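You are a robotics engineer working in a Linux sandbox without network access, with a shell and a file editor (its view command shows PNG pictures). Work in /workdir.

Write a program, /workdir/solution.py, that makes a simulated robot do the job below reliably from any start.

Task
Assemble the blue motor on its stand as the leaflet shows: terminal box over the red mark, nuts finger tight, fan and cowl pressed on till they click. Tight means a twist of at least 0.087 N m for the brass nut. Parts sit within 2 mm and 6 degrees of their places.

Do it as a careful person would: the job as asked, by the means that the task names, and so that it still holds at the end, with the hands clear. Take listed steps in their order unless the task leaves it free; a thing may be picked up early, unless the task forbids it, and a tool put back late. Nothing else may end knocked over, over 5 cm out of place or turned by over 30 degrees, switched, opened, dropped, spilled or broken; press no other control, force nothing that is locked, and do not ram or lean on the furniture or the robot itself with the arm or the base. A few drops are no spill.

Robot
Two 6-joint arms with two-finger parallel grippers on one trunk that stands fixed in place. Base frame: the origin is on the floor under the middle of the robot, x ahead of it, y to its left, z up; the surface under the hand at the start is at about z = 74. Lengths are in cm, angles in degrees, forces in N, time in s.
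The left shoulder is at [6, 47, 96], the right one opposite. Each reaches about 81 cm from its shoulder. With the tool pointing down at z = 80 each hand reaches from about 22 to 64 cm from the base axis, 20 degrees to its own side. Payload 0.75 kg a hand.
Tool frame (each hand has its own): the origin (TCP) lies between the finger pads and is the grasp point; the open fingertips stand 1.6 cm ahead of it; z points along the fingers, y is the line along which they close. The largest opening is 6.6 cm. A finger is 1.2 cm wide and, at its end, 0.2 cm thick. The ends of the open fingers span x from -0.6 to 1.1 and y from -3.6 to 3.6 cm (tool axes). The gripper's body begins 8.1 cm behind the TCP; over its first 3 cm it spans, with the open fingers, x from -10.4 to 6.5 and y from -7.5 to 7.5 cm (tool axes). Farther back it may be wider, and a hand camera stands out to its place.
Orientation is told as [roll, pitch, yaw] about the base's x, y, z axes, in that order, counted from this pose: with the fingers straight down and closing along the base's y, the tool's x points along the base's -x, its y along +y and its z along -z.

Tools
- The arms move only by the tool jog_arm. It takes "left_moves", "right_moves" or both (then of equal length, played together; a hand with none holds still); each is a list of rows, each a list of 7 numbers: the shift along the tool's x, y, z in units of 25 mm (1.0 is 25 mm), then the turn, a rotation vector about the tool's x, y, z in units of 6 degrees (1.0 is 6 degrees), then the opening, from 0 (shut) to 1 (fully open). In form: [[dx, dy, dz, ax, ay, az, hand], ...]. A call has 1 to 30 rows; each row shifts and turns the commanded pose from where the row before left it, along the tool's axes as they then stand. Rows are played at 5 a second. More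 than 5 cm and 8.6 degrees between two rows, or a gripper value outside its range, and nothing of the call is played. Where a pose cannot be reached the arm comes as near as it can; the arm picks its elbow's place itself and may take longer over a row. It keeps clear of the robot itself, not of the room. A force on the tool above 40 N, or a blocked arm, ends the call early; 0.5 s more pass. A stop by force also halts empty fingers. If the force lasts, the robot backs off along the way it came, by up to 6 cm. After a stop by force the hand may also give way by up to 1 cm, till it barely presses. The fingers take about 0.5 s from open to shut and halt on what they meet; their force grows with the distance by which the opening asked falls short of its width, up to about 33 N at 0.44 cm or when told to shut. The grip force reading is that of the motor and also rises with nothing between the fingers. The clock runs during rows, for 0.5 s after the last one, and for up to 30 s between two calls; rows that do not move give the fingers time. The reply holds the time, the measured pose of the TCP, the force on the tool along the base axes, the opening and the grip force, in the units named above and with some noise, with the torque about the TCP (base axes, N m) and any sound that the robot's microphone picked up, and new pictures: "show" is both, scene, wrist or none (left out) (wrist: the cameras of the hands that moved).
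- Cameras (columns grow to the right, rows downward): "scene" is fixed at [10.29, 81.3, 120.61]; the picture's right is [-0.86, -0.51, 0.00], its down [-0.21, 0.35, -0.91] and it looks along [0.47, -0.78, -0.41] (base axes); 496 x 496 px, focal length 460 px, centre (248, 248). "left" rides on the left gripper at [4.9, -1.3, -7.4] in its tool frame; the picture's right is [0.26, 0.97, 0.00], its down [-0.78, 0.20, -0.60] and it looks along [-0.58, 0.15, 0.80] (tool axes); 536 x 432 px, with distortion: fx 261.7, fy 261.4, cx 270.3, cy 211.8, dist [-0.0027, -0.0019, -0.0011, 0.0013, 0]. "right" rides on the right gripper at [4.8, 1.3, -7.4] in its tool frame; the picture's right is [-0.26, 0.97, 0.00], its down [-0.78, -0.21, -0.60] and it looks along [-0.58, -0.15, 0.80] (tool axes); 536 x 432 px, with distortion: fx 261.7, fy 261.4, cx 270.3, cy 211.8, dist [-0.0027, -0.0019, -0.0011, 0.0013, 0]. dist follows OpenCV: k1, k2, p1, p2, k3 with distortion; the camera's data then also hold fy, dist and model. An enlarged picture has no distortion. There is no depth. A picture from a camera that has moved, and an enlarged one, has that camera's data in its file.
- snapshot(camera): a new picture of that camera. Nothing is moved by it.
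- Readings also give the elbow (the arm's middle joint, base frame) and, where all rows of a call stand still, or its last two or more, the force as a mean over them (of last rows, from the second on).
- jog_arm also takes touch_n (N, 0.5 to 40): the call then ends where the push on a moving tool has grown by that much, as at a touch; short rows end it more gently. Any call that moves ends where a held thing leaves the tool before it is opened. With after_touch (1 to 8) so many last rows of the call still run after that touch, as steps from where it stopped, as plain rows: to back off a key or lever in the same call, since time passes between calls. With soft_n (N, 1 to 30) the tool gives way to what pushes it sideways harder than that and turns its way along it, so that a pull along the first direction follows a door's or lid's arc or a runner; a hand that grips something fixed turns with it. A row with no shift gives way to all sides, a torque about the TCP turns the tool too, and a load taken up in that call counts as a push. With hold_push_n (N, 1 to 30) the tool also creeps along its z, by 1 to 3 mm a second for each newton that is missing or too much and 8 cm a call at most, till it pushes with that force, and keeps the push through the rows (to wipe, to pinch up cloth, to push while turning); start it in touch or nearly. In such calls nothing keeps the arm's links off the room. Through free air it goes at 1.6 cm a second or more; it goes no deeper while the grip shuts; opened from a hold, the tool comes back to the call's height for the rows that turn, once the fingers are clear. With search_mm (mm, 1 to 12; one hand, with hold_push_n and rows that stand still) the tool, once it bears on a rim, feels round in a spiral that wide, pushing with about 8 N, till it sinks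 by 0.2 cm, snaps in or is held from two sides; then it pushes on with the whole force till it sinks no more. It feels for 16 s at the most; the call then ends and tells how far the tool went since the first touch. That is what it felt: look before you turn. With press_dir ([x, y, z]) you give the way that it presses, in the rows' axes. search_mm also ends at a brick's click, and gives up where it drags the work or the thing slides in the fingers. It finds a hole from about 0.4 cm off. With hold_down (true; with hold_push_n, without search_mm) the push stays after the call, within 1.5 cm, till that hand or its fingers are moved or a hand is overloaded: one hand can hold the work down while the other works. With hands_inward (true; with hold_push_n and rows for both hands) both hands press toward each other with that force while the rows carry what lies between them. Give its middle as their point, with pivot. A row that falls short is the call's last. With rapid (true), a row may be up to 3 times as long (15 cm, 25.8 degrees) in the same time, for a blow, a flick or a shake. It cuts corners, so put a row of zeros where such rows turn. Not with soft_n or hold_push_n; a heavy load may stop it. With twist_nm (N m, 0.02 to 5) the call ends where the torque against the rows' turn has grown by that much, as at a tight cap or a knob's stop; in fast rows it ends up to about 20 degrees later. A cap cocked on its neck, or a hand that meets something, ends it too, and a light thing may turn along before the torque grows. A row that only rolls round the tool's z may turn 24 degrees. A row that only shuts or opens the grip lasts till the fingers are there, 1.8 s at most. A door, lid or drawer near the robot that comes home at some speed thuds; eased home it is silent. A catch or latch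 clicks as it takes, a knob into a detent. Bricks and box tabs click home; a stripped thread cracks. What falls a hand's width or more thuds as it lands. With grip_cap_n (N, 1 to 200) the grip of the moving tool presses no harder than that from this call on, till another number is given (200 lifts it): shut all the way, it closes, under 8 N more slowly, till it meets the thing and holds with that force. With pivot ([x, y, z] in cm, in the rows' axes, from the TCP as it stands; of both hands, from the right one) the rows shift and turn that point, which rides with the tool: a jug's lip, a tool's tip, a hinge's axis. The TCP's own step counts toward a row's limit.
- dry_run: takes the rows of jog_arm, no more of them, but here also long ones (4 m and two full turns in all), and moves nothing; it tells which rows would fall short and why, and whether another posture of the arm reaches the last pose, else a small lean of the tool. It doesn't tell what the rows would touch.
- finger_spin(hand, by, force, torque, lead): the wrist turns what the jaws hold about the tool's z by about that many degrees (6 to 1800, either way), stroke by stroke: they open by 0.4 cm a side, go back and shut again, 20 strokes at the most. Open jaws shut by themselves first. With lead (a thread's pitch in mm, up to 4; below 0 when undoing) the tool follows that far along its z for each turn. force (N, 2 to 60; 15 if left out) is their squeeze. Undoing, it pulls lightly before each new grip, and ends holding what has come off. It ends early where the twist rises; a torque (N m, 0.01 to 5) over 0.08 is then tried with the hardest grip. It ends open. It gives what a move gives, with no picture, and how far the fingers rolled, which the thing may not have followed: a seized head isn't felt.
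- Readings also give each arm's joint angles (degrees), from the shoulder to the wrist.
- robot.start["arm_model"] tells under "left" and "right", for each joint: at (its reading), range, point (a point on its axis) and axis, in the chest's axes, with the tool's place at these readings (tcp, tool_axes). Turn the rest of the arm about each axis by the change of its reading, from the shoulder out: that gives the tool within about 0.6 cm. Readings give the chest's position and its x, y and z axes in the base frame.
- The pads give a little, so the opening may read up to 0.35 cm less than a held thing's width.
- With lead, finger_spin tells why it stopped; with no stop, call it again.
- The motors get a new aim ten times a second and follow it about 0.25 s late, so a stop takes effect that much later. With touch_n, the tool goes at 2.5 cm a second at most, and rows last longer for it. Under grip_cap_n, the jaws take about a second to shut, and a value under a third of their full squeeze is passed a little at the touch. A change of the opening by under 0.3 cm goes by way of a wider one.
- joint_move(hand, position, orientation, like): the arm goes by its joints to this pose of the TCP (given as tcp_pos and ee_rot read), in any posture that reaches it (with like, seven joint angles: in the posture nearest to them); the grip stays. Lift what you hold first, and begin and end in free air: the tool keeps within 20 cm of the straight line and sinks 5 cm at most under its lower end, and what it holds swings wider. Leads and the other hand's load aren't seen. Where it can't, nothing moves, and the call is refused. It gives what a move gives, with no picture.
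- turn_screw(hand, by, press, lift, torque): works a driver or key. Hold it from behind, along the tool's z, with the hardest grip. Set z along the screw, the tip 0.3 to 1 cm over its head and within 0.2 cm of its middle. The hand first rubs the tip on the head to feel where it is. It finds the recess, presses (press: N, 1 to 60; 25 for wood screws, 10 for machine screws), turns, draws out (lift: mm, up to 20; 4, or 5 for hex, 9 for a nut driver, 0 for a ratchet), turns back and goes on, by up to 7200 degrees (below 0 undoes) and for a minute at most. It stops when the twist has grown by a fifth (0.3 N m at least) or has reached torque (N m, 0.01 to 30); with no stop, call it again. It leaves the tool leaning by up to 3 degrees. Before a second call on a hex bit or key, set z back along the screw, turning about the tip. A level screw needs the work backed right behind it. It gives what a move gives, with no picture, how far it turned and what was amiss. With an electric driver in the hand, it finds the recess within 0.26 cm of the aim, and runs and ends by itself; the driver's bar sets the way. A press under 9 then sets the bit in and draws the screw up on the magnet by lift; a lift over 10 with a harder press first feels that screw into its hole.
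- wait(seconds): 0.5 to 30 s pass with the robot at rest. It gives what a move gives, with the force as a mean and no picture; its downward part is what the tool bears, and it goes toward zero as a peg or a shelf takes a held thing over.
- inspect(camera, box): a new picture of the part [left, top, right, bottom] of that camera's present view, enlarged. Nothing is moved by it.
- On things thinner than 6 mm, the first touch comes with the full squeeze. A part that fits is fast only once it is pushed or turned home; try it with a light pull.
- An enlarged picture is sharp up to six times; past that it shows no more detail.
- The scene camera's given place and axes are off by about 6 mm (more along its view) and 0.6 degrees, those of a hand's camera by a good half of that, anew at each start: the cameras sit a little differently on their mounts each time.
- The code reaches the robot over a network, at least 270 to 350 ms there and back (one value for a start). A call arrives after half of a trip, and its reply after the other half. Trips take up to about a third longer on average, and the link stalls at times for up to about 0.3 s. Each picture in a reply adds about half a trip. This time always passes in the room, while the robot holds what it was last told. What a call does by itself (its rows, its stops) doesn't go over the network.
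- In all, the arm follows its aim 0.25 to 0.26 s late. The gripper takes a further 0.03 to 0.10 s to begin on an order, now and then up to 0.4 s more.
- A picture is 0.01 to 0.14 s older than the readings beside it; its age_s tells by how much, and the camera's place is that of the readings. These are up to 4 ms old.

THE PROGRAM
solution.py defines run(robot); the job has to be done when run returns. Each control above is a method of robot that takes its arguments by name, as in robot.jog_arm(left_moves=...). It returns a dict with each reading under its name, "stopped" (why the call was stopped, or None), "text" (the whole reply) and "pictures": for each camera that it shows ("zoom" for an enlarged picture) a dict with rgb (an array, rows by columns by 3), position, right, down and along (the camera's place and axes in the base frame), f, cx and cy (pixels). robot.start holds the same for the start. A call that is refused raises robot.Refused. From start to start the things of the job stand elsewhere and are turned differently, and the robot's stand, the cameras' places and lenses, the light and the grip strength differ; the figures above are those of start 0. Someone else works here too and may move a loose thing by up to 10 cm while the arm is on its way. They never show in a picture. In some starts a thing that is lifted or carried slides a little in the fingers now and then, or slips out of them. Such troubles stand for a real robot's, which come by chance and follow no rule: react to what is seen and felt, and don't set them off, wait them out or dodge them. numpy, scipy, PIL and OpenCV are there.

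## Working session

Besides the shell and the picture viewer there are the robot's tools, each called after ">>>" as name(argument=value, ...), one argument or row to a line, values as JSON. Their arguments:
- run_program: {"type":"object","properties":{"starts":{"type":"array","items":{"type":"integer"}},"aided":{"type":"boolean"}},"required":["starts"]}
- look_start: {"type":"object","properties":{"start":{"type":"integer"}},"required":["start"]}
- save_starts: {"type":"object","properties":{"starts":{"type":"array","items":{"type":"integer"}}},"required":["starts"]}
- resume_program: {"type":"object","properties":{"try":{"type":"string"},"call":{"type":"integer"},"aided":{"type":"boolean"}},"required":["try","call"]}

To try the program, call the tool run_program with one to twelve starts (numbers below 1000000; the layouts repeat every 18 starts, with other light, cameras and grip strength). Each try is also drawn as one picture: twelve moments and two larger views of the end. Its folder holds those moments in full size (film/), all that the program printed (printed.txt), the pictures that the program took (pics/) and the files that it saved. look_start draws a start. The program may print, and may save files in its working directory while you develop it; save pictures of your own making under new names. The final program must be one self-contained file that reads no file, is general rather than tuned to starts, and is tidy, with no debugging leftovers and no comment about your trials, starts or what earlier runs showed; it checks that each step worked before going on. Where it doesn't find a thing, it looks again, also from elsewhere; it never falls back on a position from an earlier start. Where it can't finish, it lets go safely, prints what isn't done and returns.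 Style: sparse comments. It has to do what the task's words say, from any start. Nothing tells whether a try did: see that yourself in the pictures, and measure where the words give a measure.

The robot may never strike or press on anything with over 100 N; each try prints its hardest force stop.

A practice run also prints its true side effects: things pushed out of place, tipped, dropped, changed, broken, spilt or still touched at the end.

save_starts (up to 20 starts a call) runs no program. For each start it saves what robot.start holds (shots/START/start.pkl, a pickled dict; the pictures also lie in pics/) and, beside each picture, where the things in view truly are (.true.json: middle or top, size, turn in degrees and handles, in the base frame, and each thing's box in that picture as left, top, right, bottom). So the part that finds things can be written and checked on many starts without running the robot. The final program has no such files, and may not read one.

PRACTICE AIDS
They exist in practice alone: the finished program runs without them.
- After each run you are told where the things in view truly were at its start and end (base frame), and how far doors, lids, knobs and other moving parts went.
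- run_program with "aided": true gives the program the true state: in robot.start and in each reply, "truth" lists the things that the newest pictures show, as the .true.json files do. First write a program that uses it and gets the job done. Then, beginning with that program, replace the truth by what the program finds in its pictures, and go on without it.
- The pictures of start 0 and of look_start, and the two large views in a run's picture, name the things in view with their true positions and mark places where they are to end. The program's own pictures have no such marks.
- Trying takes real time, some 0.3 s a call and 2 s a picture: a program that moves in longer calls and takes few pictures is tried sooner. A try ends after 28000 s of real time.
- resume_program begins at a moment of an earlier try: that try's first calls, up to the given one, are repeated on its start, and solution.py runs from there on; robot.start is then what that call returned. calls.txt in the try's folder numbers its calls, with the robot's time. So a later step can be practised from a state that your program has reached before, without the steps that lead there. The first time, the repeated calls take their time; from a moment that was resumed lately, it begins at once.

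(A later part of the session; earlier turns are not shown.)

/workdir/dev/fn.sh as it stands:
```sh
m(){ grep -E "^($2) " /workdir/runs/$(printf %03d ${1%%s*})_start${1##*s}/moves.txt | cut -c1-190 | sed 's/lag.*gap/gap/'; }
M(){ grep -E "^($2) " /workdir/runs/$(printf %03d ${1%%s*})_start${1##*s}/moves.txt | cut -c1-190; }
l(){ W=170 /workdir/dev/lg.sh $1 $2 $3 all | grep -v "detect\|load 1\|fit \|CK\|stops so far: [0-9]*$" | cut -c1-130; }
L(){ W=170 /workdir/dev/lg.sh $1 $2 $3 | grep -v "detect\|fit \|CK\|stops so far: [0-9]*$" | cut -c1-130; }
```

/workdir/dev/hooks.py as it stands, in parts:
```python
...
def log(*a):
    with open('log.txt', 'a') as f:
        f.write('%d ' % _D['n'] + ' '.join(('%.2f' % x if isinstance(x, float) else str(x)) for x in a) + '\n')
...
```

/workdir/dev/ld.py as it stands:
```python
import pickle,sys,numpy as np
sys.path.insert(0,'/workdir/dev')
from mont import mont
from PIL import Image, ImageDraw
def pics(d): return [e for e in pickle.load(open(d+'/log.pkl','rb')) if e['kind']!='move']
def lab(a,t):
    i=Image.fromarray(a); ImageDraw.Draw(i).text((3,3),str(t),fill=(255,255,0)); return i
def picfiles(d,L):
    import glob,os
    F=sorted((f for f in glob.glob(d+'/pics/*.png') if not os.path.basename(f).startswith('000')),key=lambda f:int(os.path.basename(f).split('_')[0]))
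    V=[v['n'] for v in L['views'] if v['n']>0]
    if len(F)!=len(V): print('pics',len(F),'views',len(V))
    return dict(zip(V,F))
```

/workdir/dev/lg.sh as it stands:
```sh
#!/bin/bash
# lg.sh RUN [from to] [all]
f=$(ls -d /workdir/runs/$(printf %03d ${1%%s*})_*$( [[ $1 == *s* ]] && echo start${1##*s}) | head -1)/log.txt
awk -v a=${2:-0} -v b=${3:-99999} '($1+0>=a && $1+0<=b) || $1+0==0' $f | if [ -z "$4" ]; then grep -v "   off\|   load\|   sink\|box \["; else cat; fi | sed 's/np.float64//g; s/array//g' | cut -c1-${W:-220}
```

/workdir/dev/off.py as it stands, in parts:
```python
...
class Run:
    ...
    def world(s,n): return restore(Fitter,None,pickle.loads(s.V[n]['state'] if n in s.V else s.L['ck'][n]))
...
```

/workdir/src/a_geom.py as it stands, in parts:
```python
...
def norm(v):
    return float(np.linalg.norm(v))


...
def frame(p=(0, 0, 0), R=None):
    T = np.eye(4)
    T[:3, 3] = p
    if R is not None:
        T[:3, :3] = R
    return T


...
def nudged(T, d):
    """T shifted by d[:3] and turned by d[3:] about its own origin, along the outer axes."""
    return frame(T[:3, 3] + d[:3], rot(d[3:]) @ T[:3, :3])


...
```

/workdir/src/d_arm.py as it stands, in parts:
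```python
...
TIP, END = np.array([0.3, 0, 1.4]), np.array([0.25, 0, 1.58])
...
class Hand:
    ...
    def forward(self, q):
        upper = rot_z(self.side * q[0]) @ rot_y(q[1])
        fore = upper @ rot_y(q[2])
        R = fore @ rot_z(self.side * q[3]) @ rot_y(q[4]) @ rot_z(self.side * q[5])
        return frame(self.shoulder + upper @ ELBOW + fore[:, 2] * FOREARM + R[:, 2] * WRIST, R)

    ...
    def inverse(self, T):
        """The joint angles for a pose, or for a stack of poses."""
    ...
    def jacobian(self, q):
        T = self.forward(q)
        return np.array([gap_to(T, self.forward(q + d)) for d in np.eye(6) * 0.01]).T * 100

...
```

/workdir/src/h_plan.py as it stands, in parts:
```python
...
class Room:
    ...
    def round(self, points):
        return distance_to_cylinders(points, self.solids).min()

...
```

```bash
cd /workdir && . dev/fn.sh; L 52s72 120 175 | cut -c1-200; echo; m 52s72 "15[0-4]" | cut -c1-260
```

```text
127 down [-0.06  0.03  0.09] 0.22
130 SITS bearing 0 0.97 0.98 0.93
131 plan rotor 41.04 left 90.00 [40.85  6.   76.  ]
148 gap 3.92 for 4.00
150 taken [ 0.07 -0.01  0.23 -0.8  -0.03 -0.22] [13.7 -3.1 -9.8]
150 bring 6.57 90
152   ! jog_arm left hand out of reach, approached as far as the arm can: row 8 (row 8: joint 6 at its end (1 is at the shoulder);
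153   ! jog_arm left hand out of reach, approached as far as the arm can: row 5 (row 5: joint 6 at its end (1 is at the shoulder);
153 TROUBLE the left arm does not get there
153 bring 6.66 90
154   ! jog_arm left hand out of reach, approached as far as the arm can: row 10 (row 10: joint 6 at its end (1 is at the shoulder
155   ! jog_arm left hand out of reach, approached as far as the arm can: row 6 (row 6: joint 6 at its end (1 is at the shoulder);
155 TROUBLE the left arm does not get there
155 bring 6.62 120
159 TROUBLE the left arm does not get there
159 bring 6.58 120
161 TROUBLE the left arm does not get there
161 bring 6.54 120
163 TROUBLE the left arm does not get there
163 bring 6.50 120
165 TROUBLE the left arm does not get there
165 bring 6.47 120
167 TROUBLE the left arm does not get there
167 bring 6.43 120
169 TROUBLE the left arm does not get there
169 bring 6.40 120
171 TROUBLE the left arm does not get there
171 bring 6.38 120
173 TROUBLE the left arm does not get there
173 bring 6.35 120

152 l rows 44 tcp [39.9   6.31 91.61] gap 3.92 F [ 5. -9. -7.] M [0.1  0.12 0.15] left hand out of reach, approached as far as
153 l rows 11 tcp [40.06  6.56 94.8 ] gap 3.92 F [  5. -10.  -5.] M [0.1  0.16 0.11] left hand out of reach, approached as far
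154 l rows 15 tcp [40.22  3.   91.98] gap 3.92 F [  6. -10.  -5.] M [0.17 0.13 0.17] left hand out of reach, approached as far
```

```bash
cd /workdir && cat src/d_arm.py
```

```text
# ---------------------------------------------------------------- the arms

POINT_DOWN = np.diag([-1.0, 1.0, -1.0])
ELBOW = np.array([5.955, 0, 30.0])
FOREARM, WRIST, WIDEST = 30.0, 19.975, 6.6
TIP, END = np.array([0.3, 0, 1.4]), np.array([0.25, 0, 1.58])
DRAG = 2.5  # the upward force that the joints' friction shows while the tool sinks freely
STRENGTH = 120.0  # the moment, in kg cm, that a shoulder raises with ease
JOINT_LOW = np.array([-120, -80, 10, -110, 12, -166])
JOINT_HIGH = np.array([120, 66.5, 165, 110, 122, 166])


class Trouble(Exception):
    """A step did not work out. The graver it is, the less often the step is tried again."""

    def __init__(self, what, gravity=1):
        super().__init__(what)
        self.gravity = gravity


def attitude(yaw, lean):
    """Fingers down, their tips swung forward by lean about the line along which they close."""
    return rot_z(yaw) @ rot_y(-lean) @ POINT_DOWN


def weight_of(load):
    return load.kind.weight if load else 0.0


def longest_stretch(weight):
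    """How far the wrist may be from the shoulder; a straighter arm would stop on its own friction."""
    return 59.3 - 1.2 * weight


class Hand:
    """Kinematics, readings and motion of one arm. Poses are true ones unless they are called read or aim."""

    def __init__(self, robot, name, errors):
        self.robot, self.name, self.errors = robot, name, errors
        self.side = 1 if name == 'right' else -1
        self.shoulder = np.array([6, -47 * self.side, 96.0])
        self.take(robot.start)
        self.mount = inv(self.forward(self.q)) @ View(robot.start['pictures'][name]).read
        self.aim, self.drift = self.forward(self.q), math.inf
        self.opening, self.way = 1.0, np.zeros(6)
        self.load = self.grip = None
        self.clicks = 0

    def forward(self, q):
        upper = rot_z(self.side * q[0]) @ rot_y(q[1])
        fore = upper @ rot_y(q[2])
        R = fore @ rot_z(self.side * q[3]) @ rot_y(q[4]) @ rot_z(self.side * q[5])
        return frame(self.shoulder + upper @ ELBOW + fore[:, 2] * FOREARM + R[:, 2] * WRIST, R)

    def wrist(self, T):
        return T[..., :3, 3] - WRIST * T[..., :3, 2] - self.shoulder

    def stretch(self, T):
        return np.linalg.norm(self.wrist(T), axis=-1)

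    def inverse(self, T):
        """The joint angles for a pose, or for a stack of poses."""
        w, full = self.wrist(T), self.stretch(T)
        a, crook = norm(ELBOW), math.atan2(ELBOW[0], ELBOW[2])
        d = np.clip(full, 1, a + FOREARM - 0.01)
        bend = np.arccos((d * d - a * a - FOREARM ** 2) / (2 * a * FOREARM)) + crook
        lift = np.arccos(w[..., 2] / full) - np.arccos((d * d + a * a - FOREARM ** 2) / (2 * a * d)) - crook
        yaw = np.arctan2(w[..., 1], w[..., 0])
        cy, sy, cp, sp = (f(angle)[..., None] for angle in (yaw, lift + bend) for f in (np.cos, np.sin))
        out, y, up = cy * T[..., 0, :] + sy * T[..., 1, :], cy * T[..., 1, :] - sy * T[..., 0, :], T[..., 2, :]
        x, z = cp * out - sp * up, sp * out + cp * up
        return np.degrees(np.stack([self.side * yaw, lift, bend, self.side * np.arctan2(y[..., 2], x[..., 2]),
                                    np.arccos(np.clip(z[..., 2], -1, 1)), self.side * np.arctan2(z[..., 1], -z[..., 0])], -1))

    def reaches(self, T, stretch=59.6):
        q = self.inverse(T)
        return (self.stretch(T) < stretch) & (T[..., 0, 3] > 21) & ((q > JOINT_LOW) & (q < JOINT_HIGH)).all(-1)

    def leaned_to_reach(self, T, stretch=59.9):
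        """T, with the tool leaned about its tip as far as reaching it needs."""
        axis = unit(np.cross(T[:3, 3] - self.shoulder, UP))
        for lean in sorted(range(-70, 70), key=abs):
            leaned = nudged(T, np.r_[0, 0, 0, axis * lean])
            if self.reaches(leaned, stretch):
                return leaned
        raise Trouble(f'the {self.name} arm does not reach there')

    def jacobian(self, q):
        T = self.forward(q)
        return np.array([gap_to(T, self.forward(q + d)) for d in np.eye(6) * 0.01]).T * 100

    def joints_at(self, read, q):
        """Sharpens the coarsely told joint angles with the finely told pose."""
        weights = np.array([150, 150, 150, 30, 30, 30])[:, None]
        J = self.jacobian(q) * weights
        return q + np.linalg.solve(J.T @ J + np.eye(6) * 100, J.T @ (gap_to(self.forward(q), read) * weights[:, 0]))

    def take(self, reply):
        key = self.name + '_'
        R = Rotation.from_euler('xyz', reply[key + 'ee_rot'], degrees=True).as_matrix() @ POINT_DOWN
        self.q = self.joints_at(frame(reply[key + 'tcp_pos'], R), np.delete(reply[key + 'joint angles'], 2))
        self.gap = reply[key + 'finger_gap']
        self.force = np.array(reply.get(key + 'mean force', reply[key + 'force']))
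        self.torque = np.array(reply[key + 'wrist_torque'])

    def play_of(self, q, errors=None):
        """True less read joint angles: fixed offsets, sag under the arm's weight, and what was last seen on top."""
        e = self.errors if errors is None else errors
        upper, fore, tool = np.sin(np.radians([q[1] + 11, q[1] + q[2], q[1] + q[2] + q[4]]))
        return e[:6] + e[15:21] + [0, e[12] * (upper + 0.7 * fore - 1.3), e[13] * (fore - 1), 0, e[14] * tool, 0]

    def tool(self, q=None, errors=None):
        q = self.q if q is None else q
        return self.forward(q + self.play_of(q, errors))

    def eye(self, errors=None):
        """The camera in the tool's frame."""
        return nudged(self.mount, (self.errors if errors is None else errors)[6:12])

    def joints_for(self, T):
        q = self.inverse(T)
        return q - self.play_of(q)

    def send(self, aims, **options):
        """Plays the aims as rows and tells why the arm stopped early, if it did."""
        rows, ends, at = [], [], self.aim
        for aim in aims:
            move, start = gap_to(at, aim), at
            n = max(1, math.ceil(norm(move[:3]) / 4.5), math.ceil(norm(move[3:]) / (25.4 if options.get('rapid') else 8.4)))
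            for i in range(1, n + 1):
                end = nudged(start, move * i / n)
                step = inv(at) @ end
                rows.append([*map(float, step[:3, 3] / 2.5), *map(float, rotvec(step) / 6), float(self.opening)])
                ends.append(end)
                at = end
        for first in range(0, len(rows), 30):
            batch = rows[first:first + 30]
            reply = self.robot.jog_arm(**{self.name + '_moves': batch}, **options)
            self.take(reply)
            self.clicks += len(re.findall('heard:.*snap', reply['text'])) - len(re.findall('heard:.*pop', reply['text']))
            self.drift += 1
            self.aim = ends[first + len(batch) - 1]
            why = reply['stopped'] or next((key for key in reply if 'out of reach' in key), None)
            if why:
                self.aim, self.drift = self.forward(self.q), math.inf
            if self.load and (self.gap < 0.15 or 'left the tool' in str(why)):
                self.take(self.robot.wait(seconds=1))
                raise Trouble(f'the {self.load.kind.name} has slipped')
            if why:
                return why
        return None

    def resync(self):
        """Makes the commanded pose a known one again; only for free air."""
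        angles = Rotation.from_matrix(self.aim[:3, :3] @ POINT_DOWN).as_euler('xyz', degrees=True)
        try:
            self.take(self.robot.joint_move(hand=self.name, position=self.aim[:3, 3].tolist(),
                                            orientation=angles.tolist(), like=np.insert(self.q, 2, 0).tolist()))
            self.drift = 0
        except self.robot.Refused:
            pass

    def lead(self, q, way):
        """How far the aims have to run ahead of joints that turn this way, against sag and friction."""
        weight = weight_of(self.load)
        sag = np.array([0, 0.75 + 0.01 * q[1] + 1.6 * weight, 0.45 + 0.15 * weight, 0, 0.15, 0])
        return way * np.array([0.09, 0.5 + 0.01 * q[1] + 0.4 * weight, 0.45, 0.15, 0.2, 0.2]) - sag

    def moment(self, T, weight, centre=0 * UP):
        """What the shoulder bears at T, in kg cm, with a weight at that point of the tool."""
        wrist, tool, load = (np.linalg.norm((T @ frame(point))[..., :2, 3] - self.shoulder[:2], axis=-1)
                             for point in (-WRIST * UP, 0 * UP, centre))
        elbow = norm(ELBOW) * np.sin(np.radians(self.inverse(T)[..., 1] + 11))
        return 0.8 * elbow + 1.01 * wrist + 0.36 * tool + weight * load

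    def lifts(self, T, load, reserve=0.0):
        return self.moment(T, load.kind.weight, carry(load.local, UP * load.kind.height / 2)) < STRENGTH - reserve

    def spared(self, poses, load):
        """The poses, moved outward wherever the shoulder is too loaded to rise, so that the elbow lifts alone."""
        result = poses[:1]
        for T in poses[1:]:
            lift = self.inverse(result[-1])[1]
            if weight_of(load) > 0.5 and self.inverse(T)[1] < lift and not self.lifts(result[-1], load):
                elbow, wrist = rot_y(lift) @ ELBOW, self.wrist(T)
                reach = elbow[0] + math.sqrt(max(FOREARM ** 2 - (wrist[2] - elbow[2]) ** 2, 0))
                T = shifted(T, unit(wrist * [1, 1, 0]) * (reach - norm(wrist[:2])))
            result.append(T)
        return result

    def follow(self, poses, **options):
        aims, last = [], self.q
        for wanted, T in zip(poses, self.spared([self.tool(), *poses], self.load)[1:]):
            q = self.joints_for(T)
            self.way = np.where(np.abs(q - last) > 0.05, np.sign(q - last), self.way)
            self.way[1] *= T is wanted
            aims.append(self.forward(q + self.lead(q, self.way)))
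            last = q
        return self.send(aims + aims[-1:], **options)

    def line_to(self, T, step=0.5, **options):
        start = self.tool()
        way = gap_to(start, T)
        n = int(max(norm(way[:3]) / step, norm(way[3:]) / 3)) + 1
        return self.follow([nudged(start, way * i / n) for i in range(1, n + 1)], **options)

    def allowance(self, shift):
        """The shift of the aim that takes up most of the joints' slack and moves the tool by this much."""
        J, weight, middle = self.jacobian(self.q), weight_of(self.load), self.lead(self.q, 0)
        into, lag = np.linalg.inv(J), self.inverse(self.aim) - self.q - middle
        lag -= 0.8 * (weight < 0.5) * into[:, 3:] @ np.linalg.solve(into[3:, 3:], lag[3:])
        band = self.lead(self.q, np.array([1, 0.8, 0.55, 0.5, 0.4, 1])) - middle
        low, high, total = np.minimum(-band - lag, 0), np.maximum(band - lag, 0), np.array(shift, float)
        for _ in range(60):
            total += 0.2 * (shift + np.clip(0.6 * J[:3] @ np.clip(into[:, :3] @ total, low, high), -0.9, 0.9) - total)
        return total

    def slide(self, shift, step=0.2, turn=np.zeros(3), about=TIP, **options):
        """Shifts the tool, sideways first. Small turns are carried out in lumps, so most slides have none."""
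        parts = np.linspace(0, 1, max(2, math.ceil(norm(shift) / step)) + 1)[1:]
        start, back = self.aim @ frame(about), frame(-about)
        moves = [np.r_[shift, turn] * np.minimum(np.array([2, 2, 1, 2, 2, 2]) * u, 1) for u in (*parts, 1)]
        return self.send([nudged(start, np.r_[self.allowance(move[:3]), move[3:]]) @ back for move in moves], **options)

    def lower(self, point, goal, within, askew):
        """Brings a point of the tool down to where it is at the goal, in ever shorter legs, steering on the readings."""
        free = self.force[2]
        for _ in range(9):
            off = gap_to(self.tool() @ frame(point), goal @ frame(point))
            log('   off', rot_z(-heading(goal[:3, 3] - self.shoulder)) @ off[:3], off[3:], self.force[2])
            if self.force[2] > max(free + 7, 7 - 3 * weight_of(self.load)) or off[2] > 0.2:
                break
            if off[2] > -0.12 and norm(off[:2]) < within:
                break
            far = off[2] < -0.45
            shift = np.r_[0.85 * off[:2], min(off[2] * (0.6 if far else 0.9), 0)]
            if self.slide(shift, turn=off[3:] * (far and norm(off[3:]) > askew), about=point):
                break
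        return carry(goal, point) - carry(self.tool(), point)

    def home_in(self, point, goal, within, askew=math.inf):
        """Lowers the tool to the goal, and does it over again from a little higher if it ends beside it."""
        for _ in range(2):
            off = self.lower(point, goal, within, askew)
            if norm(off[:2]) < within:
                return off
            self.line_to(shifted(self.tool(), UP * 1.0))
        return self.lower(point, goal, within, askew)

    def sink(self, point, goal, push, steer=False):
        """Lets a point of the tool down to the goal's height, or till it presses with that force or a click is heard."""
        clicks, push = self.clicks, push + DRAG - 5 * weight_of(self.load)
        for _ in range(25):
            off, missing = goal - carry(self.tool(), point), push - self.force[2]
            log('   sink', off, self.force)
            if off[2] > -0.08 or missing < 0 or self.clicks > clicks:
                break
            leg = np.clip(min(-off[2], missing / 8), 0.2, 0.3 if steer else 1.0)
            if self.slide(np.r_[0.6 * steer * off[:2], -leg], 0.3):
                break

    def stir(self, radius):
        """Circles from the wrist out to the radius and back, so that a part that rests on a rim slips in."""
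        turns, wrist, most = np.linspace(0, 1, 25)[1:], self.aim @ frame(-WRIST * UP), math.degrees(radius / WRIST) + 0.15
        self.send([wrist @ frame(R=rot(rot_z(1440 * u)[:, 0] * most * math.sin(math.pi * u) ** 0.5)) @ frame(WRIST * UP)
                   for u in (*turns, 1)])

    def rise(self, height):
        self.line_to(self.leaned_to_reach(shifted(self.tool(), UP * height), 60.2))

    def set_gap(self, gap):
        self.opening = float(np.clip(gap / WIDEST, 0, 1))
        self.send([self.aim])

    def shut(self, force=200):
        self.opening = 0.0
        self.send([self.aim], grip_cap_n=force)
```

```bash
cd /workdir && . dev/fn.sh; grep -E "^(14[89]|15[0-9]|16[01]) " runs/052_start72/moves.txt | cut -c1-420; cat dev/fn.sh
```

```text
148 l rows 1 tcp [72.32 36.21 77.01] lag [-0.32 -0.7   0.86 -0.02  0.08 -0.2 ] q [ 11.  57.  64. -20.  20. 117.] gap 3.92 F [10. -3.  5.] M [-0.01  0.13  0.11] 
149 l rows 7 tcp [72.15 36.25 79.18] lag [-0.08 -3.23 -0.06 -0.14 -0.35 -0.04] q [ 11.  54.  64. -17.  23. 115.] gap 3.92 F [ 14.  -3. -10.] M [-0.01 -0.12 -0.08] 
152 l rows 44 tcp [39.9   6.31 91.61] lag [ 0. -0.  0.  0. -0.  0.] q [ 62.  27.  89. -44.  53. 176.] gap 3.92 F [ 5. -9. -7.] M [0.1  0.12 0.15] left hand out of reach, approached as far as the arm can
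153 l rows 11 tcp [40.06  6.56 94.8 ] lag [ 0. -0.  0.  0. -0.  0.] q [ 62.  23.  91. -45.  52. 175.] gap 3.92 F [  5. -10.  -5.] M [0.1  0.16 0.11] left hand out of reach, approached as far as the arm can
154 l rows 15 tcp [40.22  3.   91.98] lag [ 0.  0.  0. -0. -0.  0.] q [ 64.  31.  81. -45.  56. 175.] gap 3.92 F [  6. -10.  -5.] M [0.17 0.13 0.17] left hand out of reach, approached as far as the arm can
155 l rows 11 tcp [40.09  3.11 91.96] lag [ 0.  0.  0. -0. -0.  0.] q [ 64.  31.  81. -45.  56. 175.] gap 3.92 F [  6. -11.  -5.] M [0.11 0.12 0.13] left hand out of reach, approached as far as the arm can
158 l rows 85 tcp [39.99 -0.96 82.3 ] lag [-0.29  1.67 -0.46  0.02 -0.24 -0.17] q [  67.   61.   44.  -41.   81. -164.] gap 3.92 F [-5. 14. -1.] M [0.05 0.18 0.12] 
159 l rows 4 tcp [40.02 -1.07 82.51] lag [-0.28  1.97 -0.6   0.01  0.03 -0.25] q [  67.   61.   44.  -41.   81. -164.] gap 3.92 F [-3.  7. -1.] M [0.14 0.18 0.13] 
160 l rows 4 tcp [40.08 -0.93 82.28] lag [-0.19  1.73 -0.57 -0.01 -0.07  0.1 ] q [  67.   61.   44.  -40.   81. -164.] gap 3.92 F [-6. 14. -1.] M [0.05 0.15 0.1 ] 
161 l rows 4 tcp [40.13 -0.82 82.17] lag [-0.06  1.69 -0.68 -0.13 -0.05  0.32] q [  67.   61.   44.  -40.   81. -165.] gap 3.92 F [-6. 11. -2.] M [0.12 0.18 0.08] 
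m(){ grep -E "^($2) " /workdir/runs/$(printf %03d ${1%%s*})_start${1##*s}/moves.txt | cut -c1-190 | sed 's/lag.*gap/gap/'; }
M(){ grep -E "^($2) " /workdir/runs/$(printf %03d ${1%%s*})_start${1##*s}/moves.txt | cut -c1-190; }
l(){ W=170 /workdir/dev/lg.sh $1 $2 $3 all | grep -v "detect\|load 1\|fit \|CK\|stops so far: [0-9]*$" | cut -c1-130; }
L(){ W=170 /workdir/dev/lg.sh $1 $2 $3 | grep -v "detect\|fit \|CK\|stops so far: [0-9]*$" | cut -c1-130; }
```

```bash
cd /workdir && ls runs/052_start72 runs/052_start72/film; tail -5 runs/052_start72/moves.txt | cut -c1-200; grep -E "^(17[3-9]|18[0-9]) " runs/052_start72/moves.txt | cut -c1-200
```

```text
runs/052_start72:
calls.txt
film
film.png
log.pkl
log.txt
moves.txt
pics
printed.txt
solution.py

runs/052_start72/film:
00_0s.png
01_25s.png
02_51s.png
03_71s.png
04_91s.png
05_115s.png
06_147s.png
07_177s.png
08_213s.png
09_252s.png
10_313s.png
11_366s.png
185 l rows 4 tcp [40.78 -2.12 77.65] lag [ 0. -0. -0.  0.  0. -0.] q [  66.   71.   33.  -38.   81. -167.] gap 3.92 F [-1.  2. -0.] M [0.19 0.   0.09] left hand out of reach, approached as far as the 
186 l rows 1 tcp [40.84 -2.18 77.76] lag [ 0.02 -0.07  0.37 -0.01 -0.11  0.05] q [  66.   71.   32.  -38.   81. -167.] gap 5.40 F [-4.  9.  1.] M [-0.14 -0.01 -0.07] 
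187 l rows 8 tcp [40.7  -2.24 95.02] lag [-0.12 -1.22 -0.37  0.12  0.13 -0.28] q [  67.   49.   43.  -40.   82. -166.] gap 5.40 F [ 1. -2. -3.] M [-0.18  0.02 -0.13] 
190 l rows 25 tcp [ 32.93  40.84 100.86] lag [-0.51 -0.79 -0.41  0.23  0.12 -0.29] q [ 13. -15. 116.   1.  78.  -1.] gap 5.40 F [ 6. -1.  2.] M [ 0.09  0.16 -0.05] 
191 r rows 1 tcp [ 33.04 -41.3  100.86] lag [ 0.45 -0.83 -0.34 -0.09  0.51  0.48] q [ 13. -15. 116.  -3.  79.  -2.] gap 6.60 F [ 0. -0.  0.] M [ 0.    0.   -0.01] 
173 l rows 4 tcp [40.01 -0.98 82.28] lag [-0.31  1.66  0.39 -0.06 -0.11  0.12] q [  67.   60.   45.  -38.   80. -165.] gap 3.92 F [ 1. -2. -2.] M [0.12 0.16 0.09] 
174 l rows 4 tcp [40.16 -0.8  82.14] lag [-0.12  1.48  0.44 -0.   -0.23  0.29] q [  66.   60.   45.  -38.   80. -166.] gap 3.92 F [-6. 14. -2.] M [-0.06 -0.04 -0.11] 
175 l rows 4 tcp [40.14 -0.85 82.19] lag [-0.11  1.63  0.32 -0.16 -0.06 -0.01] q [  66.   60.   45.  -38.   80. -165.] gap 3.92 F [ 0. -3. -2.] M [0.04 0.18 0.13] 
176 l rows 4 tcp [40.18 -1.01 81.51] lag [-0.15  1.43  0.93 -0.18 -0.32  0.23] q [  66.   61.   44.  -38.   79. -165.] gap 3.92 F [ 1. -1. -1.] M [0.06 0.15 0.12] 
177 l rows 4 tcp [40.18 -0.94 80.41] lag [-0.12  1.2   0.66 -0.17 -0.08 -0.  ] q [  66.   62.   44.  -38.   79. -164.] gap 3.92 F [ 0. -2. -1.] M [0.1  0.19 0.13] 
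178 l rows 4 tcp [40.31 -1.13 80.14] lag [-0.09  1.45  0.19  0.01 -0.1   0.05] q [  66.   64.   42.  -38.   79. -165.] gap 3.92 F [-6. 12. -2.] M [-0.04  0.05  0.06] 
179 l rows 4 tcp [40.37 -1.26 79.5 ] lag [-0.1   1.44 -0.08  0.09 -0.07 -0.09] q [  66.   65.   41.  -38.   80. -165.] gap 3.92 F [-4. 10. -1.] M [0.12 0.08 0.07] 
180 l rows 4 tcp [40.49 -1.48 79.18] lag [-0.07  1.62 -0.11  0.12  0.02 -0.11] q [  66.   66.   39.  -38.   80. -165.] gap 3.92 F [-3.  7. -2.] M [0.14 0.11 0.1 ] 
181 l rows 4 tcp [40.53 -1.58 78.4 ] lag [-0.06  1.56 -0.44  0.13  0.17 -0.21] q [  66.   68.   38.  -38.   80. -165.] gap 3.92 F [-5. 14. -1.] M [0.02 0.01 0.02] 
182 l rows 4 tcp [40.64 -1.82 78.04] lag [-0.05  1.56 -0.16  0.15  0.1  -0.08] q [  66.   69.   36.  -38.   80. -166.] gap 3.92 F [-6. 13.  1.] M [-0.02  0.   -0.05] 
183 l rows 3 tcp [40.76 -1.99 77.78] lag [-0.02  1.55 -0.23  0.26  0.19 -0.12] q [  66.   70.   33.  -38.   81. -166.] gap 3.92 F [-6. 13.  0.] M [-0.02 -0.08 -0.08] 
184 l rows 3 tcp [40.79 -2.11 77.67] lag [-0.01  2.51 -1.83  0.23  0.83 -0.33] q [  66.   71.   33.  -38.   81. -167.] gap 3.92 F [ 0.  3. -2.] M [0.21 0.01 0.08] 
185 l rows 4 tcp [40.78 -2.12 77.65] lag [ 0. -0. -0.  0.  0. -0.] q [  66.   71.   33.  -38.   81. -167.] gap 3.92 F [-1.  2. -0.] M [0.19 0.   0.09] left hand out of reach, approached as far as the 
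186 l rows 1 tcp [40.84 -2.18 77.76] lag [ 0.02 -0.07  0.37 -0.01 -0.11  0.05] q [  66.   71.   32.  -38.   81. -167.] gap 5.40 F [-4.  9.  1.] M [-0.14 -0.01 -0.07] 
187 l rows 8 tcp [40.7  -2.24 95.02] lag [-0.12 -1.22 -0.37  0.12  0.13 -0.28] q [  67.   49.   43.  -40.   82. -166.] gap 5.40 F [ 1. -2. -3.] M [-0.18  0.02 -0.13] 
```

```bash
cd /workdir && . dev/fn.sh; l 52s73 424 446 | cut -c1-150 | head -70; m 52s73 "44[0-9]|45[0-9]"
```

```text
424 SITS washer 0 0.74 0.98 0.89
425 plan washer 6.68 left 20.00 [-3.68  3.68  7.18]
431    off [ 0.33  0.19 -1.95] [ 0.5   0.04 -0.32] 2.60
432    off [ 0.11  0.   -0.73] [ 0.13 -0.41  0.19] 3.60
433    off [-0.03  0.03 -0.28] [ 0.15 -0.42  0.09] 2.40
434    off [-0.11  0.06 -0.1 ] [ 0.29 -0.29  0.07] 2.40
435 gap 1.33 for 1.36
437    load 0 0 0.91 0.97 0.77
437 taken [-0.03  0.01  0.03  1.27  0.02 -0.39] [ 0.1  0.6 -5.4]
437 bring 2.83 90
439    load 0 0 0.90 0.97 0.69
439    off [ 0.04 -0.11 -0.53] [-0.76 -1.17 -0.14] 0.60
440    off [0.29 0.03 1.51] [-0.93 -1.03 -0.07] -0.40
441    load 0 0 0.41 0.05 0.52
441 bring inf 90
441 TROUBLE the washer sits badly in the fingers
442 TROUBLE there is no room for the washer
442 TROUBLE there is no room for the washer
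442 TROUBLE there is no room for the washer
442 TROUBLE there is no room for the washer
442 TROUBLE there is no room for the washer
442 TROUBLE there is no room for the washer
442 TROUBLE there is no room for the washer
442 TROUBLE there is no room for the washer
442 TROUBLE there is no room for the washer
442    sink [ -0.24   0.17 -11.7 ] [ 9.9 -9.7 -0.4]
443    sink [ -0.28   0.31 -11.52] [ 7.2 -7.7  3.4]
444    sink [ -0.31   0.34 -11.38] [ 7.8 -9.9  5. ]
445    sink [ -0.33   0.35 -11.37] [ 5.2 -6.8  7.1]
440 l rows 3 tcp [47.9 -0.9 87.3] gap 1.22 F [ 10. -10.  -0.] M [0.14 0.18 0.02] 
443 l rows 4 tcp [47.98 -1.01 87.09] gap 1.22 F [ 7. -8.  3.] M [ 0.17  0.18 -0.01] 
444 l rows 3 tcp [48.01 -1.03 86.95] gap 1.25 F [  8. -10.   5.] M [ 0.12  0.17 -0.02] 
445 l rows 3 tcp [48.02 -1.04 86.94] gap 1.25 F [ 5. -7.  7.] M [ 0.15  0.19 -0.03] 
446 l rows 1 tcp [48.05 -1.01 86.97] gap 2.73 F [-3.  3. -0.] M [-0.1   0.02 -0.02] 
447 l rows 22 tcp [ 33.07  40.93 100.91] gap 2.73 F [ 5. -1.  0.] M [ 0.03 -0.24  0.  ] 
448 r rows 1 tcp [ 32.76 -40.91 101.03] gap 5.72 F [1. 1. 1.] M [-0.09  0.13 -0.01] 
```

```bash
cd /workdir && for s in 73 74 76 77 78 79 81 83 84 89; do echo "s$s: $(grep -E 'thread|SITS washer' runs/052_start$s/log.txt | awk '/thread/{n++; last=$0} /SITS/{if(n){split(last,a,"]"); split(a[2],b," "); printf "(%d steps tilt %s)", n, b[1]}; n=0; printf " %s/%s", $4,$5}')"; done | cut -c1-330
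```

```text
s73: (4 steps tilt 0.20) 0/0.92(10 steps tilt 1.05) 0/0.84(7 steps tilt 0.87) 0/0.74
s74: (6 steps tilt 3.24) 0/0.78(4 steps tilt 1.44) 0/0.83(6 steps tilt 4.16) 0/0.64 0.20/0.67(8 steps tilt 1.37) 0/0.88
s76: (6 steps tilt 0.68) 0/0.80(13 steps tilt 6.13) 0/0.71(5 steps tilt 2.93) 0/0.61 0.20/0.64 0.35/0.63 0.50/0.21 0/0.86(7 steps tilt 0.50) 0/0.82
s77: (5 steps tilt 4.68) 0/0.87(11 steps tilt 2.72) 0/0.85(8 steps tilt 0.93) 0/0.79(12 steps tilt 14.38) 0/0.83
s78: (5 steps tilt 1.83) 0/0.79(4 steps tilt 0.37) 0/0.79(6 steps tilt 2.16) 0/0.78(6 steps tilt 1.37) 0/0.83
s79: (4 steps tilt 3.74) 0/0.90(7 steps tilt 0.68) 0/0.85(14 steps tilt 2.07) 0/0.85(5 steps tilt 0.84) 0/0.92
s81: (16 steps tilt 6.65) 0/0.75(10 steps tilt 2.19) 0/0.65 0.20/0.63 0.35/0.64 0.50/0.09 0/0.86(14 steps tilt 2.25) 0/0.72(12 steps tilt 21.58) 0/0.83
s83: (5 steps tilt 1.57) 0/0.87(10 steps tilt 0.83) 0/0.78(5 steps tilt 0.97) 0/0.83(4 steps tilt 1.39) 0/0.88
s84: (5 steps tilt 3.03) 0/0.89(15 steps tilt 1.58) 0/0.87(5 steps tilt 0.57) 0/0.86(5 steps tilt 0.87) 0/0.83
s89: (5 steps tilt 1.82) 0/0.85(4 steps tilt 0.20) 0/0.91(4 steps tilt 1.20) 0/0.81(4 steps tilt 1.83) 0/0.87
```

```bash
cd /workdir && . dev/fn.sh; M 52s73 "43[6-9]|44[0-3]"; W=200 dev/lg.sh 52s73 437 441 all | cut -c1-200 | head -40; grep -E "^ *(439|440|441)" runs/052_start73/calls.txt | cut -c1-600
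```

```text
436 l rows 7 tcp [37.34 34.85 80.11] lag [-0.05 -1.46 -0.52  0.26  0.1  -0.29] q [ 32.  16. 129. -33.  37. 106.] gap 1.33 F [ 0.  1. -5.] M [-0.15 -0.16 -0.14] 
438 l rows 26 tcp [48.13 -1.01 89.5 ] lag [ 0.13 -0.73  0.05 -0.05 -0.36  0.17] q [49. 52. 41. -2. 69.  5.] gap 1.27 F [-3.  6.  1.] M [0.06 0.   0.01] 
440 l rows 3 tcp [47.9 -0.9 87.3] lag [ 0.16 -2.15 -0.17 -0.14 -0.18  0.07] q [49. 52. 45. -3. 65.  6.] gap 1.22 F [ 10. -10.  -0.] M [0.14 0.18 0.02] 
443 l rows 4 tcp [47.98 -1.01 87.09] lag [ 0.15 -1.46  0.11 -0.18 -0.24  0.19] q [49. 51. 47. -3. 63.  6.] gap 1.22 F [ 7. -8.  3.] M [ 0.17  0.18 -0.01] 
437    load 0 0 0.91 0.97 0.77
437    load 1 0 0.91 0.97 0.78
437    load 1 6 0.91 0.97 0.77
437    load 1 -6 0.92 0.97 0.78
437   fit left washer 0.91/0.78 d [-0.01  0.01 -0.   -1.37 -0.38 -0.01]
437 taken [-0.03  0.01  0.03  1.27  0.02 -0.39] [ 0.1  0.6 -5.4]
437 bring 2.83 90
439    load 0 0 0.90 0.97 0.69
439    load 1 0 0.91 0.97 0.69
439    load 1 6 0.91 0.97 0.68
439    load 1 -6 0.91 0.97 0.69
439   fit left washer 0.90/0.69 end sh 0.66/0.21 stator 0.63/0.05 d [-0.02 -0.   -0.07  0.3   0.95  0.08]
439    off [ 0.04 -0.11 -0.53] [-0.76 -1.17 -0.14] 0.60
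440    off [0.29 0.03 1.51] [-0.93 -1.03 -0.07] -0.40
441    load 0 0 0.41 0.05 0.52
441    load 1 0 0.39 0.15 0.51
441    load 1 6 0.40 0.10 0.50
441    load 1 -6 0.49 0.07 0.61
441    load 1 13 0.31 0.04 0.48
441    load 1 -13 0.82 0.20 0.65
441    load 1 21 0.42 0.60 0.66
441    load 1 -21 0.85 0.20 0.65
441    load 1 30 0.53 0.60 0.65
441    load 1 -30 0.85 0.20 0.66
441   fit left washer 0.48/0.66 end sh 0.61/0.15 d [ 0.25 -0.25  0.45  2.73  7.58  6.05]
441 bring inf 90
441 TROUBLE the washer sits badly in the fingers
439 786.6 s inspect
440 789.5 s jog_arm
441 789.9 s inspect
```

```bash
cd /workdir && cat > dev/t60.py <<'EOF'
import re,glob,sys,numpy as np
run=sys.argv[1]
tot=0
for d in sorted(glob.glob(f'runs/0{run}_start*')):
    prev=None; kind=''
    mv={}
    for l in open(d+'/moves.txt'):
        m=re.match(r'(\d+) .*q \[(.*?)\]',l)
        if m: mv[int(m[1])]=m[2].split()
    for l in open(d+'/log.txt'):
        m=re.search(r'plan (\S+)',l)
        if m: kind=m[1]+' pick'
        if ' bring ' in l: kind=kind.replace('pick','put')
        m=re.match(r'(\d+)\s+off \[(.*?)\] \[(.*?)\] (\S+)',l)
        if m:
            n=int(m[1]); o=np.array(m[2].split(),float); r=np.array(m[3].split(),float); tot+=1
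            if prev and prev[0]==n-1 and o[2]>0.3:
                print(d[-2:],n,kind,prev[1],prev[2],'->',o,r,m[4],mv.get(n,[0,0,0])[1:3])
            prev=(n,o,r)
print(tot)
EOF
python dev/t60.py 52 | cut -c1-190
```

```text
73 360 washer put [ 0.02 -0.09 -0.79] [-0.76 -0.41 -0.02] -> [0.15 0.16 0.51] [-0.53 -0.61  0.37] 2.00 ['49.', '48.']
73 440 washer put [ 0.04 -0.11 -0.53] [-0.76 -1.17 -0.14] -> [0.29 0.03 1.51] [-0.93 -1.03 -0.07] -0.40 ['52.', '45.']
74 167 rotor put [ 0.17 -0.01  0.17] [ 0.17  0.3  -0.41] -> [0.25 0.01 0.32] [ 0.03  0.16 -0.4 ] -2.54 ['30.', '78.']
74 383 washer put [-0.05  0.15 -0.98] [ 0.08 -0.72 -0.22] -> [0.13 0.03 0.38] [-0.4  -0.72  0.02] 1.20 ['50.', '45.']
76 90 spacer put [ 0.04  0.04 -0.6 ] [-1.64 -0.33 -0.27] -> [ 0.04 -0.04  0.39] [ 0.08 -0.39 -0.15] 0.30 ['42.', '76.']
76 354 end put [ 0.37 -0.04 -0.82] [-2.35 -2.57 -0.9 ] -> [-0.19  0.03  0.95] [-0.68 -1.07  0.15] -2.50 ['36.', '68.']
76 355 end put [-0.19  0.03  0.95] [-0.68 -1.07  0.15] -> [-0.04  0.04  0.36] [-0.94 -1.29  0.12] -5.40 ['36.', '68.']
77 496 washer put [ 0.01  0.   -0.2 ] [ 0.07 -0.19 -0.34] -> [0.14 0.01 0.38] [-0.07 -0.34 -0.33] 3.10 ['54.', '41.']
77 875 nut put [ 0.05 -0.01 -0.35] [-0.1  -0.27  0.1 ] -> [-0.04 -0.09  0.43] [-0.09 -0.27  0.02] -0.50 ['54.', '39.']
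77 1083 capacitor put [-0.18  0.03 -0.31] [-0.59  0.32  0.03] -> [0.14 0.04 0.38] [-0.07 -0.09  0.15] 0.00 ['53.', '41.']
77 1094 capacitor put [ 0.03  0.07 -0.42] [-0.3   0.22  0.31] -> [0.15 0.09 0.33] [-0.22  0.19  0.25] 1.40 ['53.', '44.']
78 438 washer put [ 0.09  0.01 -0.88] [-0.16 -0.68  0.17] -> [0.09 0.02 0.32] [-0.06 -0.5   0.19] 0.60 ['49.', '46.']
79 89 spacer put [ 0.01 -0.03 -0.81] [-1.22 -0.49  0.08] -> [0.46 0.11 1.  ] [-1.13 -0.82  0.12] 0.70 ['60.', '41.']
79 90 spacer put [0.46 0.11 1.  ] [-1.13 -0.82  0.12] -> [0.43 0.06 0.31] [-0.55 -0.01  0.18] 0.70 [0, 0]
79 334 end put [-0.04  0.05 -0.27] [-0.08  0.02  0.01] -> [0.1  0.06 0.4 ] [-0.31 -0.22 -0.01] -1.10 ['52.', '39.']
79 438 washer put [-0.08 -0.01  0.  ] [ 0.49  0.19 -0.02] -> [ 0.13 -0.05  0.34] [ 0.2  -0.25 -0.02] 0.04 ['55.', '37.']
81 153 rotor put [-0.17  0.02  0.03] [ 0.33 -0.14  0.55] -> [0.06 0.05 0.33] [ 0.66 -0.27  0.54] 0.55 ['40.', '63.']
81 171 rotor put [ 0.94 -0.41 -0.98] [ 2.61 -2.71  0.09] -> [0.22 0.02 1.2 ] [ 0.84 -1.02 -0.39] -4.40 ['38.', '67.']
81 176 rotor put [-0.23 -0.03 -0.32] [-0.08 -0.58 -0.37] -> [ 0.2  -0.05  0.35] [ 0.33 -0.91 -0.41] -4.60 ['38.', '68.']
81 241 stator put [-0.1  -0.2  -0.19] [-0.13 -0.62 -0.44] -> [0.1  0.02 0.33] [ 0.19 -0.75 -0.86] -8.50 ['42.', '54.']
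81 313 end put [-0.02 -0.11 -0.63] [-0.95 -0.29 -0.07] -> [ 0.21 -0.    1.11] [-0.98 -1.01 -0.17] -0.30 ['47.', '47.']
83 158 rotor put [-0.16  0.03 -0.44] [ 0.84  0.74 -0.08] -> [ 0.16 -0.04  0.35] [0.54 0.41 0.05] -4.20 ['44.', '52.']
83 269 bearing put [-0.02  0.01 -0.52] [-0.25 -0.68 -0.11] -> [ 0.2  -0.08  0.95] [-0.69 -0.96 -0.13] 0.80 ['47.', '45.']
83 307 end put [ 0.17 -0.1  -0.87] [-1.38 -1.28 -0.48] -> [-0.14 -0.12  0.55] [-0.73 -0.55 -0.08] -0.80 ['47.', '47.']
83 593 nut put [-0.33  0.21 -0.75] [ 0.09 -0.51 -0.44] -> [0.28 0.17 0.63] [-0.7  -1.69 -0.3 ] 0.20 ['50.', '44.']
84 86 spacer put [ 0.16  0.04 -0.75] [-1.54 -0.14 -0.32] -> [ 0.09 -0.05  0.38] [-0.54 -0.22 -0.28] 0.90 ['62.', '36.']
84 647 nut put [-0.07  0.04 -0.24] [-0.06  0.44 -0.25] -> [ 0.11 -0.1   0.33] [-0.3   0.16 -0.32] 3.60 ['50.', '46.']
3053
```

```bash
cd /workdir && cat dev/off.py | head -60; cat > dev/t61.py <<'EOF'
exec(open('/workdir/dev/off.py').read())
import re,glob,sys
R=Run('052_start73'); w=R.world(max(R.L['ck']))
rows=[]
for d in sorted(glob.glob('runs/05[12]_start*')):
    prev=None; mv={}
    for l in open(d+'/moves.txt'):
        m=re.match(r'(\d+) (.) .*lag \[(.*?)\] q \[(.*?)\]',l)
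        if m: mv[int(m[1])]=(m[2],np.array(m[4].split(),float),np.array(m[3].split(),float))
    first=False
    for l in open(d+'/log.txt'):
        m=re.search(r'plan (\S+)',l)
        if m: kind=m[1]
        if ' bring ' in l: first=True
        m=re.match(r'(\d+)\s+off \[(.*?)\] \[(.*?)\] (\S+)',l)
        if m:
            n=int(m[1]); o=np.array(m[2].split(),float); r=np.array(m[3].split(),float)
            if prev and prev[0]==n-1 and prev[1][2]<-0.45 and norm(prev[2])>(0.7 if prev[3] else 1.5):
                k=max(k for k in mv if k<n); side,q,lag=mv[k]; h=w.hands['left' if side=='l' else 'right']
                J=h.jacobian(q); T=h.forward(q)
                dq=h.inverse(nudged(T@frame(TIP),np.r_[0,0,0,prev[2]])@frame(-TIP))-q
                rows.append((J[2,1]*dq[1], o[2]-0.4*prev[1][2], 0.6*prev[1][2], q[1], q[2], lag[1], kind))
            prev=(n,o,r,first); first=False
rows.sort()
print(len(rows))
for r in rows[:12]+rows[12:-40:12]+rows[-40:]: print(np.round(r[:6],2),r[6])
EOF
python dev/t61.py
```

```text
"""offline replay helpers"""
import glob,pickle,time,os,sys
for _f in sorted(glob.glob('/workdir/src/*.py'))+['/workdir/dev/hooks.py']: exec(compile(open(_f).read(),_f,'exec'))
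sys.path.insert(0,'/workdir/dev')
from ld import lab,mont,Image,picfiles
def log(*a): pass
class Run:
    def __init__(s,name):
        s.d=glob.glob('/workdir/runs/'+name)[0]; s.L=pickle.load(open(s.d+'/log.pkl','rb')); s.V={v['n']:v for v in s.L['views']}; s.F=picfiles(s.d,s.L)
    def world(s,n): return restore(Fitter,None,pickle.loads(s.V[n]['state'] if n in s.V else s.L['ck'][n]))
    def view(s,w,n):
        e=s.V[n]; st=pickle.loads(e['state'])
        for k,h in w.hands.items(): h.q,h.gap=st['hands'][k]['q'],st['hands'][k]['gap']
        f=s.F[n]; v=w.view(e['name'],dict(e['pic'],rgb=np.array(Image.open(f).convert('RGB')))); v.n=n; return v
def truth_of(s):
    import re
    blk=open('/workdir/truth_all.txt').read().split('--- ')[1:][s%18]; out=[]
    for l in blk.strip().split('\n')[1:]:
        a=[eval(t) for t in re.findall(r'\[[^\]]*\]',l)]; out.append((l.split('[')[0].strip(),np.array(a[0]),float(l.split(']')[2].split()[0])))
    return out
class Fake: pass
def fresh(s):
    r=Fake(); r.start=pickle.load(open(f'/workdir/shots/{s}/start.pkl','rb')); return Fitter(r)
315
[-3.46 -1.22 -0.87 55.   31.   -2.33] washer
[-3.37 -0.66 -0.7  46.   51.   -1.3 ] capacitor
[-3.33 -0.7  -0.88 35.   74.   -0.16] capacitor
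[-2.71 -1.85 -0.8  44.   54.   -2.23] nut
[-2.54 -0.22 -1.43 44.   51.   -0.17] nut
[-2.52 -0.06 -1.81 44.   50.   -0.14] nut
[-2.52 -2.28 -1.24 46.   50.   -2.46] capacitor
[-2.45 -0.29 -0.54 50.   45.   -0.7 ] washer
[-2.42 -0.73 -1.12 49.   44.   -2.55] capacitor
[-2.36 -1.36 -0.49 57.   44.   -2.13] spacer
[-2.34 -0.31 -0.3  50.   60.   -0.68] spacer
[-2.32 -1.01 -0.55 48.   48.   -2.07] capacitor
[-2.32 -0.67 -0.5  49.   47.   -1.81] capacitor
[-2.01 -1.62 -0.67 46.   51.   -1.51] capacitor
[-1.86 -1.25 -0.79 44.   55.   -1.99] nut
[-1.73 -1.43 -1.26 44.   53.   -2.44] nut
[-1.66 -1.64 -0.86 37.   72.    0.85] capacitor
[-1.6  -1.11 -1.   45.   52.   -2.19] nut
[-1.53 -0.45 -1.27 42.   57.   -0.73] nut
[-1.49 -0.61 -0.57 43.   56.   -1.45] nut
[-1.47 -0.39 -0.49 42.   59.   -0.66] nut
[-1.45 -1.24 -1.15 36.   72.   -1.69] capacitor
[-1.39 -0.54 -0.55 46.   53.   -1.39] capacitor
[-1.3  -0.88 -0.58 43.   57.   -2.14] nut
[-1.11 -0.55 -1.38 49.   40.   -1.71] nut
[-0.87 -1.05 -1.26 36.   71.   -2.36] capacitor
[-0.69 -0.44 -0.37 38.   69.   -0.7 ] capacitor
[-0.47  0.39 -0.67 49.   57.   -0.1 ] spacer
[-0.16  0.49 -1.22 53.   35.   -2.09] capacitor
[ 0.04  0.04 -1.06 51.   57.   -0.37] cowl
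[ 0.3  -0.05 -0.57 60.   36.   -0.55] spacer
[ 0.43  0.24 -0.62 45.   52.   -0.63] nut
[ 0.73 -0.34 -0.51 49.   68.   -0.41] washer
[ 0.89  0.6  -0.69 43.   54.   -0.56] nut
[ 1.21  0.16 -0.47 60.   37.   -0.27] spacer
[ 1.25 -0.04 -0.87 48.   46.   -2.62] capacitor
[ 1.25  0.19 -0.51 46.   51.   -0.11] washer
[ 1.26  0.72 -0.56 51.   53.   -0.53] bearing
[ 1.29  0.39 -0.47 50.   58.   -0.62] spacer
[ 1.35  0.67 -0.68 45.   51.   -0.32] nut
[ 1.37  0.72 -0.61 44.   53.   -0.32] nut
[ 1.44  1.4  -0.46 49.   44.   -2.49] stator
[ 1.47  0.73 -0.64 46.   49.   -0.76] nut
[ 1.52  0.87 -0.68 46.   50.   -0.43] nut
[ 1.54 -0.07 -0.81 39.   65.   -0.28] capacitor
[ 1.55  0.57 -0.59 43.   55.   -0.26] nut
[ 1.55  0.64 -0.73 46.   50.   -0.28] nut
[ 1.59  0.46 -0.67 46.   50.   -0.24] nut
[ 1.66  1.75 -0.37 47.   44.   -0.91] end
[ 1.71  0.37 -0.44 50.   56.   -0.08] spacer
[ 1.78  0.1  -0.62 47.   43.   -2.24] end
[ 1.82  1.21 -0.43 23.   84.   -0.88] stator
[ 1.85  1.72 -0.32 52.   41.   -0.73] washer
[ 1.86  0.06 -0.55 60.   37.   -2.65] spacer
[ 1.9   1.32 -0.49 60.   36.   -1.05] spacer
[ 1.9   0.16 -0.44 46.   48.   -2.5 ] end
[ 1.93 -0.3  -0.42 49.   44.   -3.09] capacitor
[ 1.95  1.31 -0.29 54.   29.   -1.11] bearing
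[ 1.96  0.68 -0.45 62.   33.   -0.55] spacer
[ 2.05 -0.65 -0.71 47.   48.    1.21] nut
[ 2.1   0.86 -0.3  50.   45.   -0.43] washer
[ 2.12  0.9  -0.52 47.   45.   -0.27] end
[ 2.18 -0.12 -0.56 61.   35.   -2.23] spacer
[ 2.41  0.23 -0.31 47.   46.   -2.25] end
[ 2.52  1.78 -0.38 47.   45.   -0.64] end
[ 2.55  1.28 -0.49 36.   65.   -0.09] end
[ 2.57  1.59 -0.59 38.   62.   -0.63] rotor
[ 2.74  1.3  -0.53 61.   35.   -0.68] spacer
[ 2.75  3.   -0.29 50.   43.   -2.49] stator
[ 3.2   1.32 -0.42 62.   34.   -1.28] spacer
[ 3.21  0.09 -0.73 54.   35.   -2.24] capacitor
[ 3.8   0.26 -0.5  60.   38.   -2.45] spacer
[ 4.37  1.45 -0.58 60.   36.   -0.7 ] spacer
[ 5.4  -0.11 -0.34 51.   56.   -2.42] bearing
```

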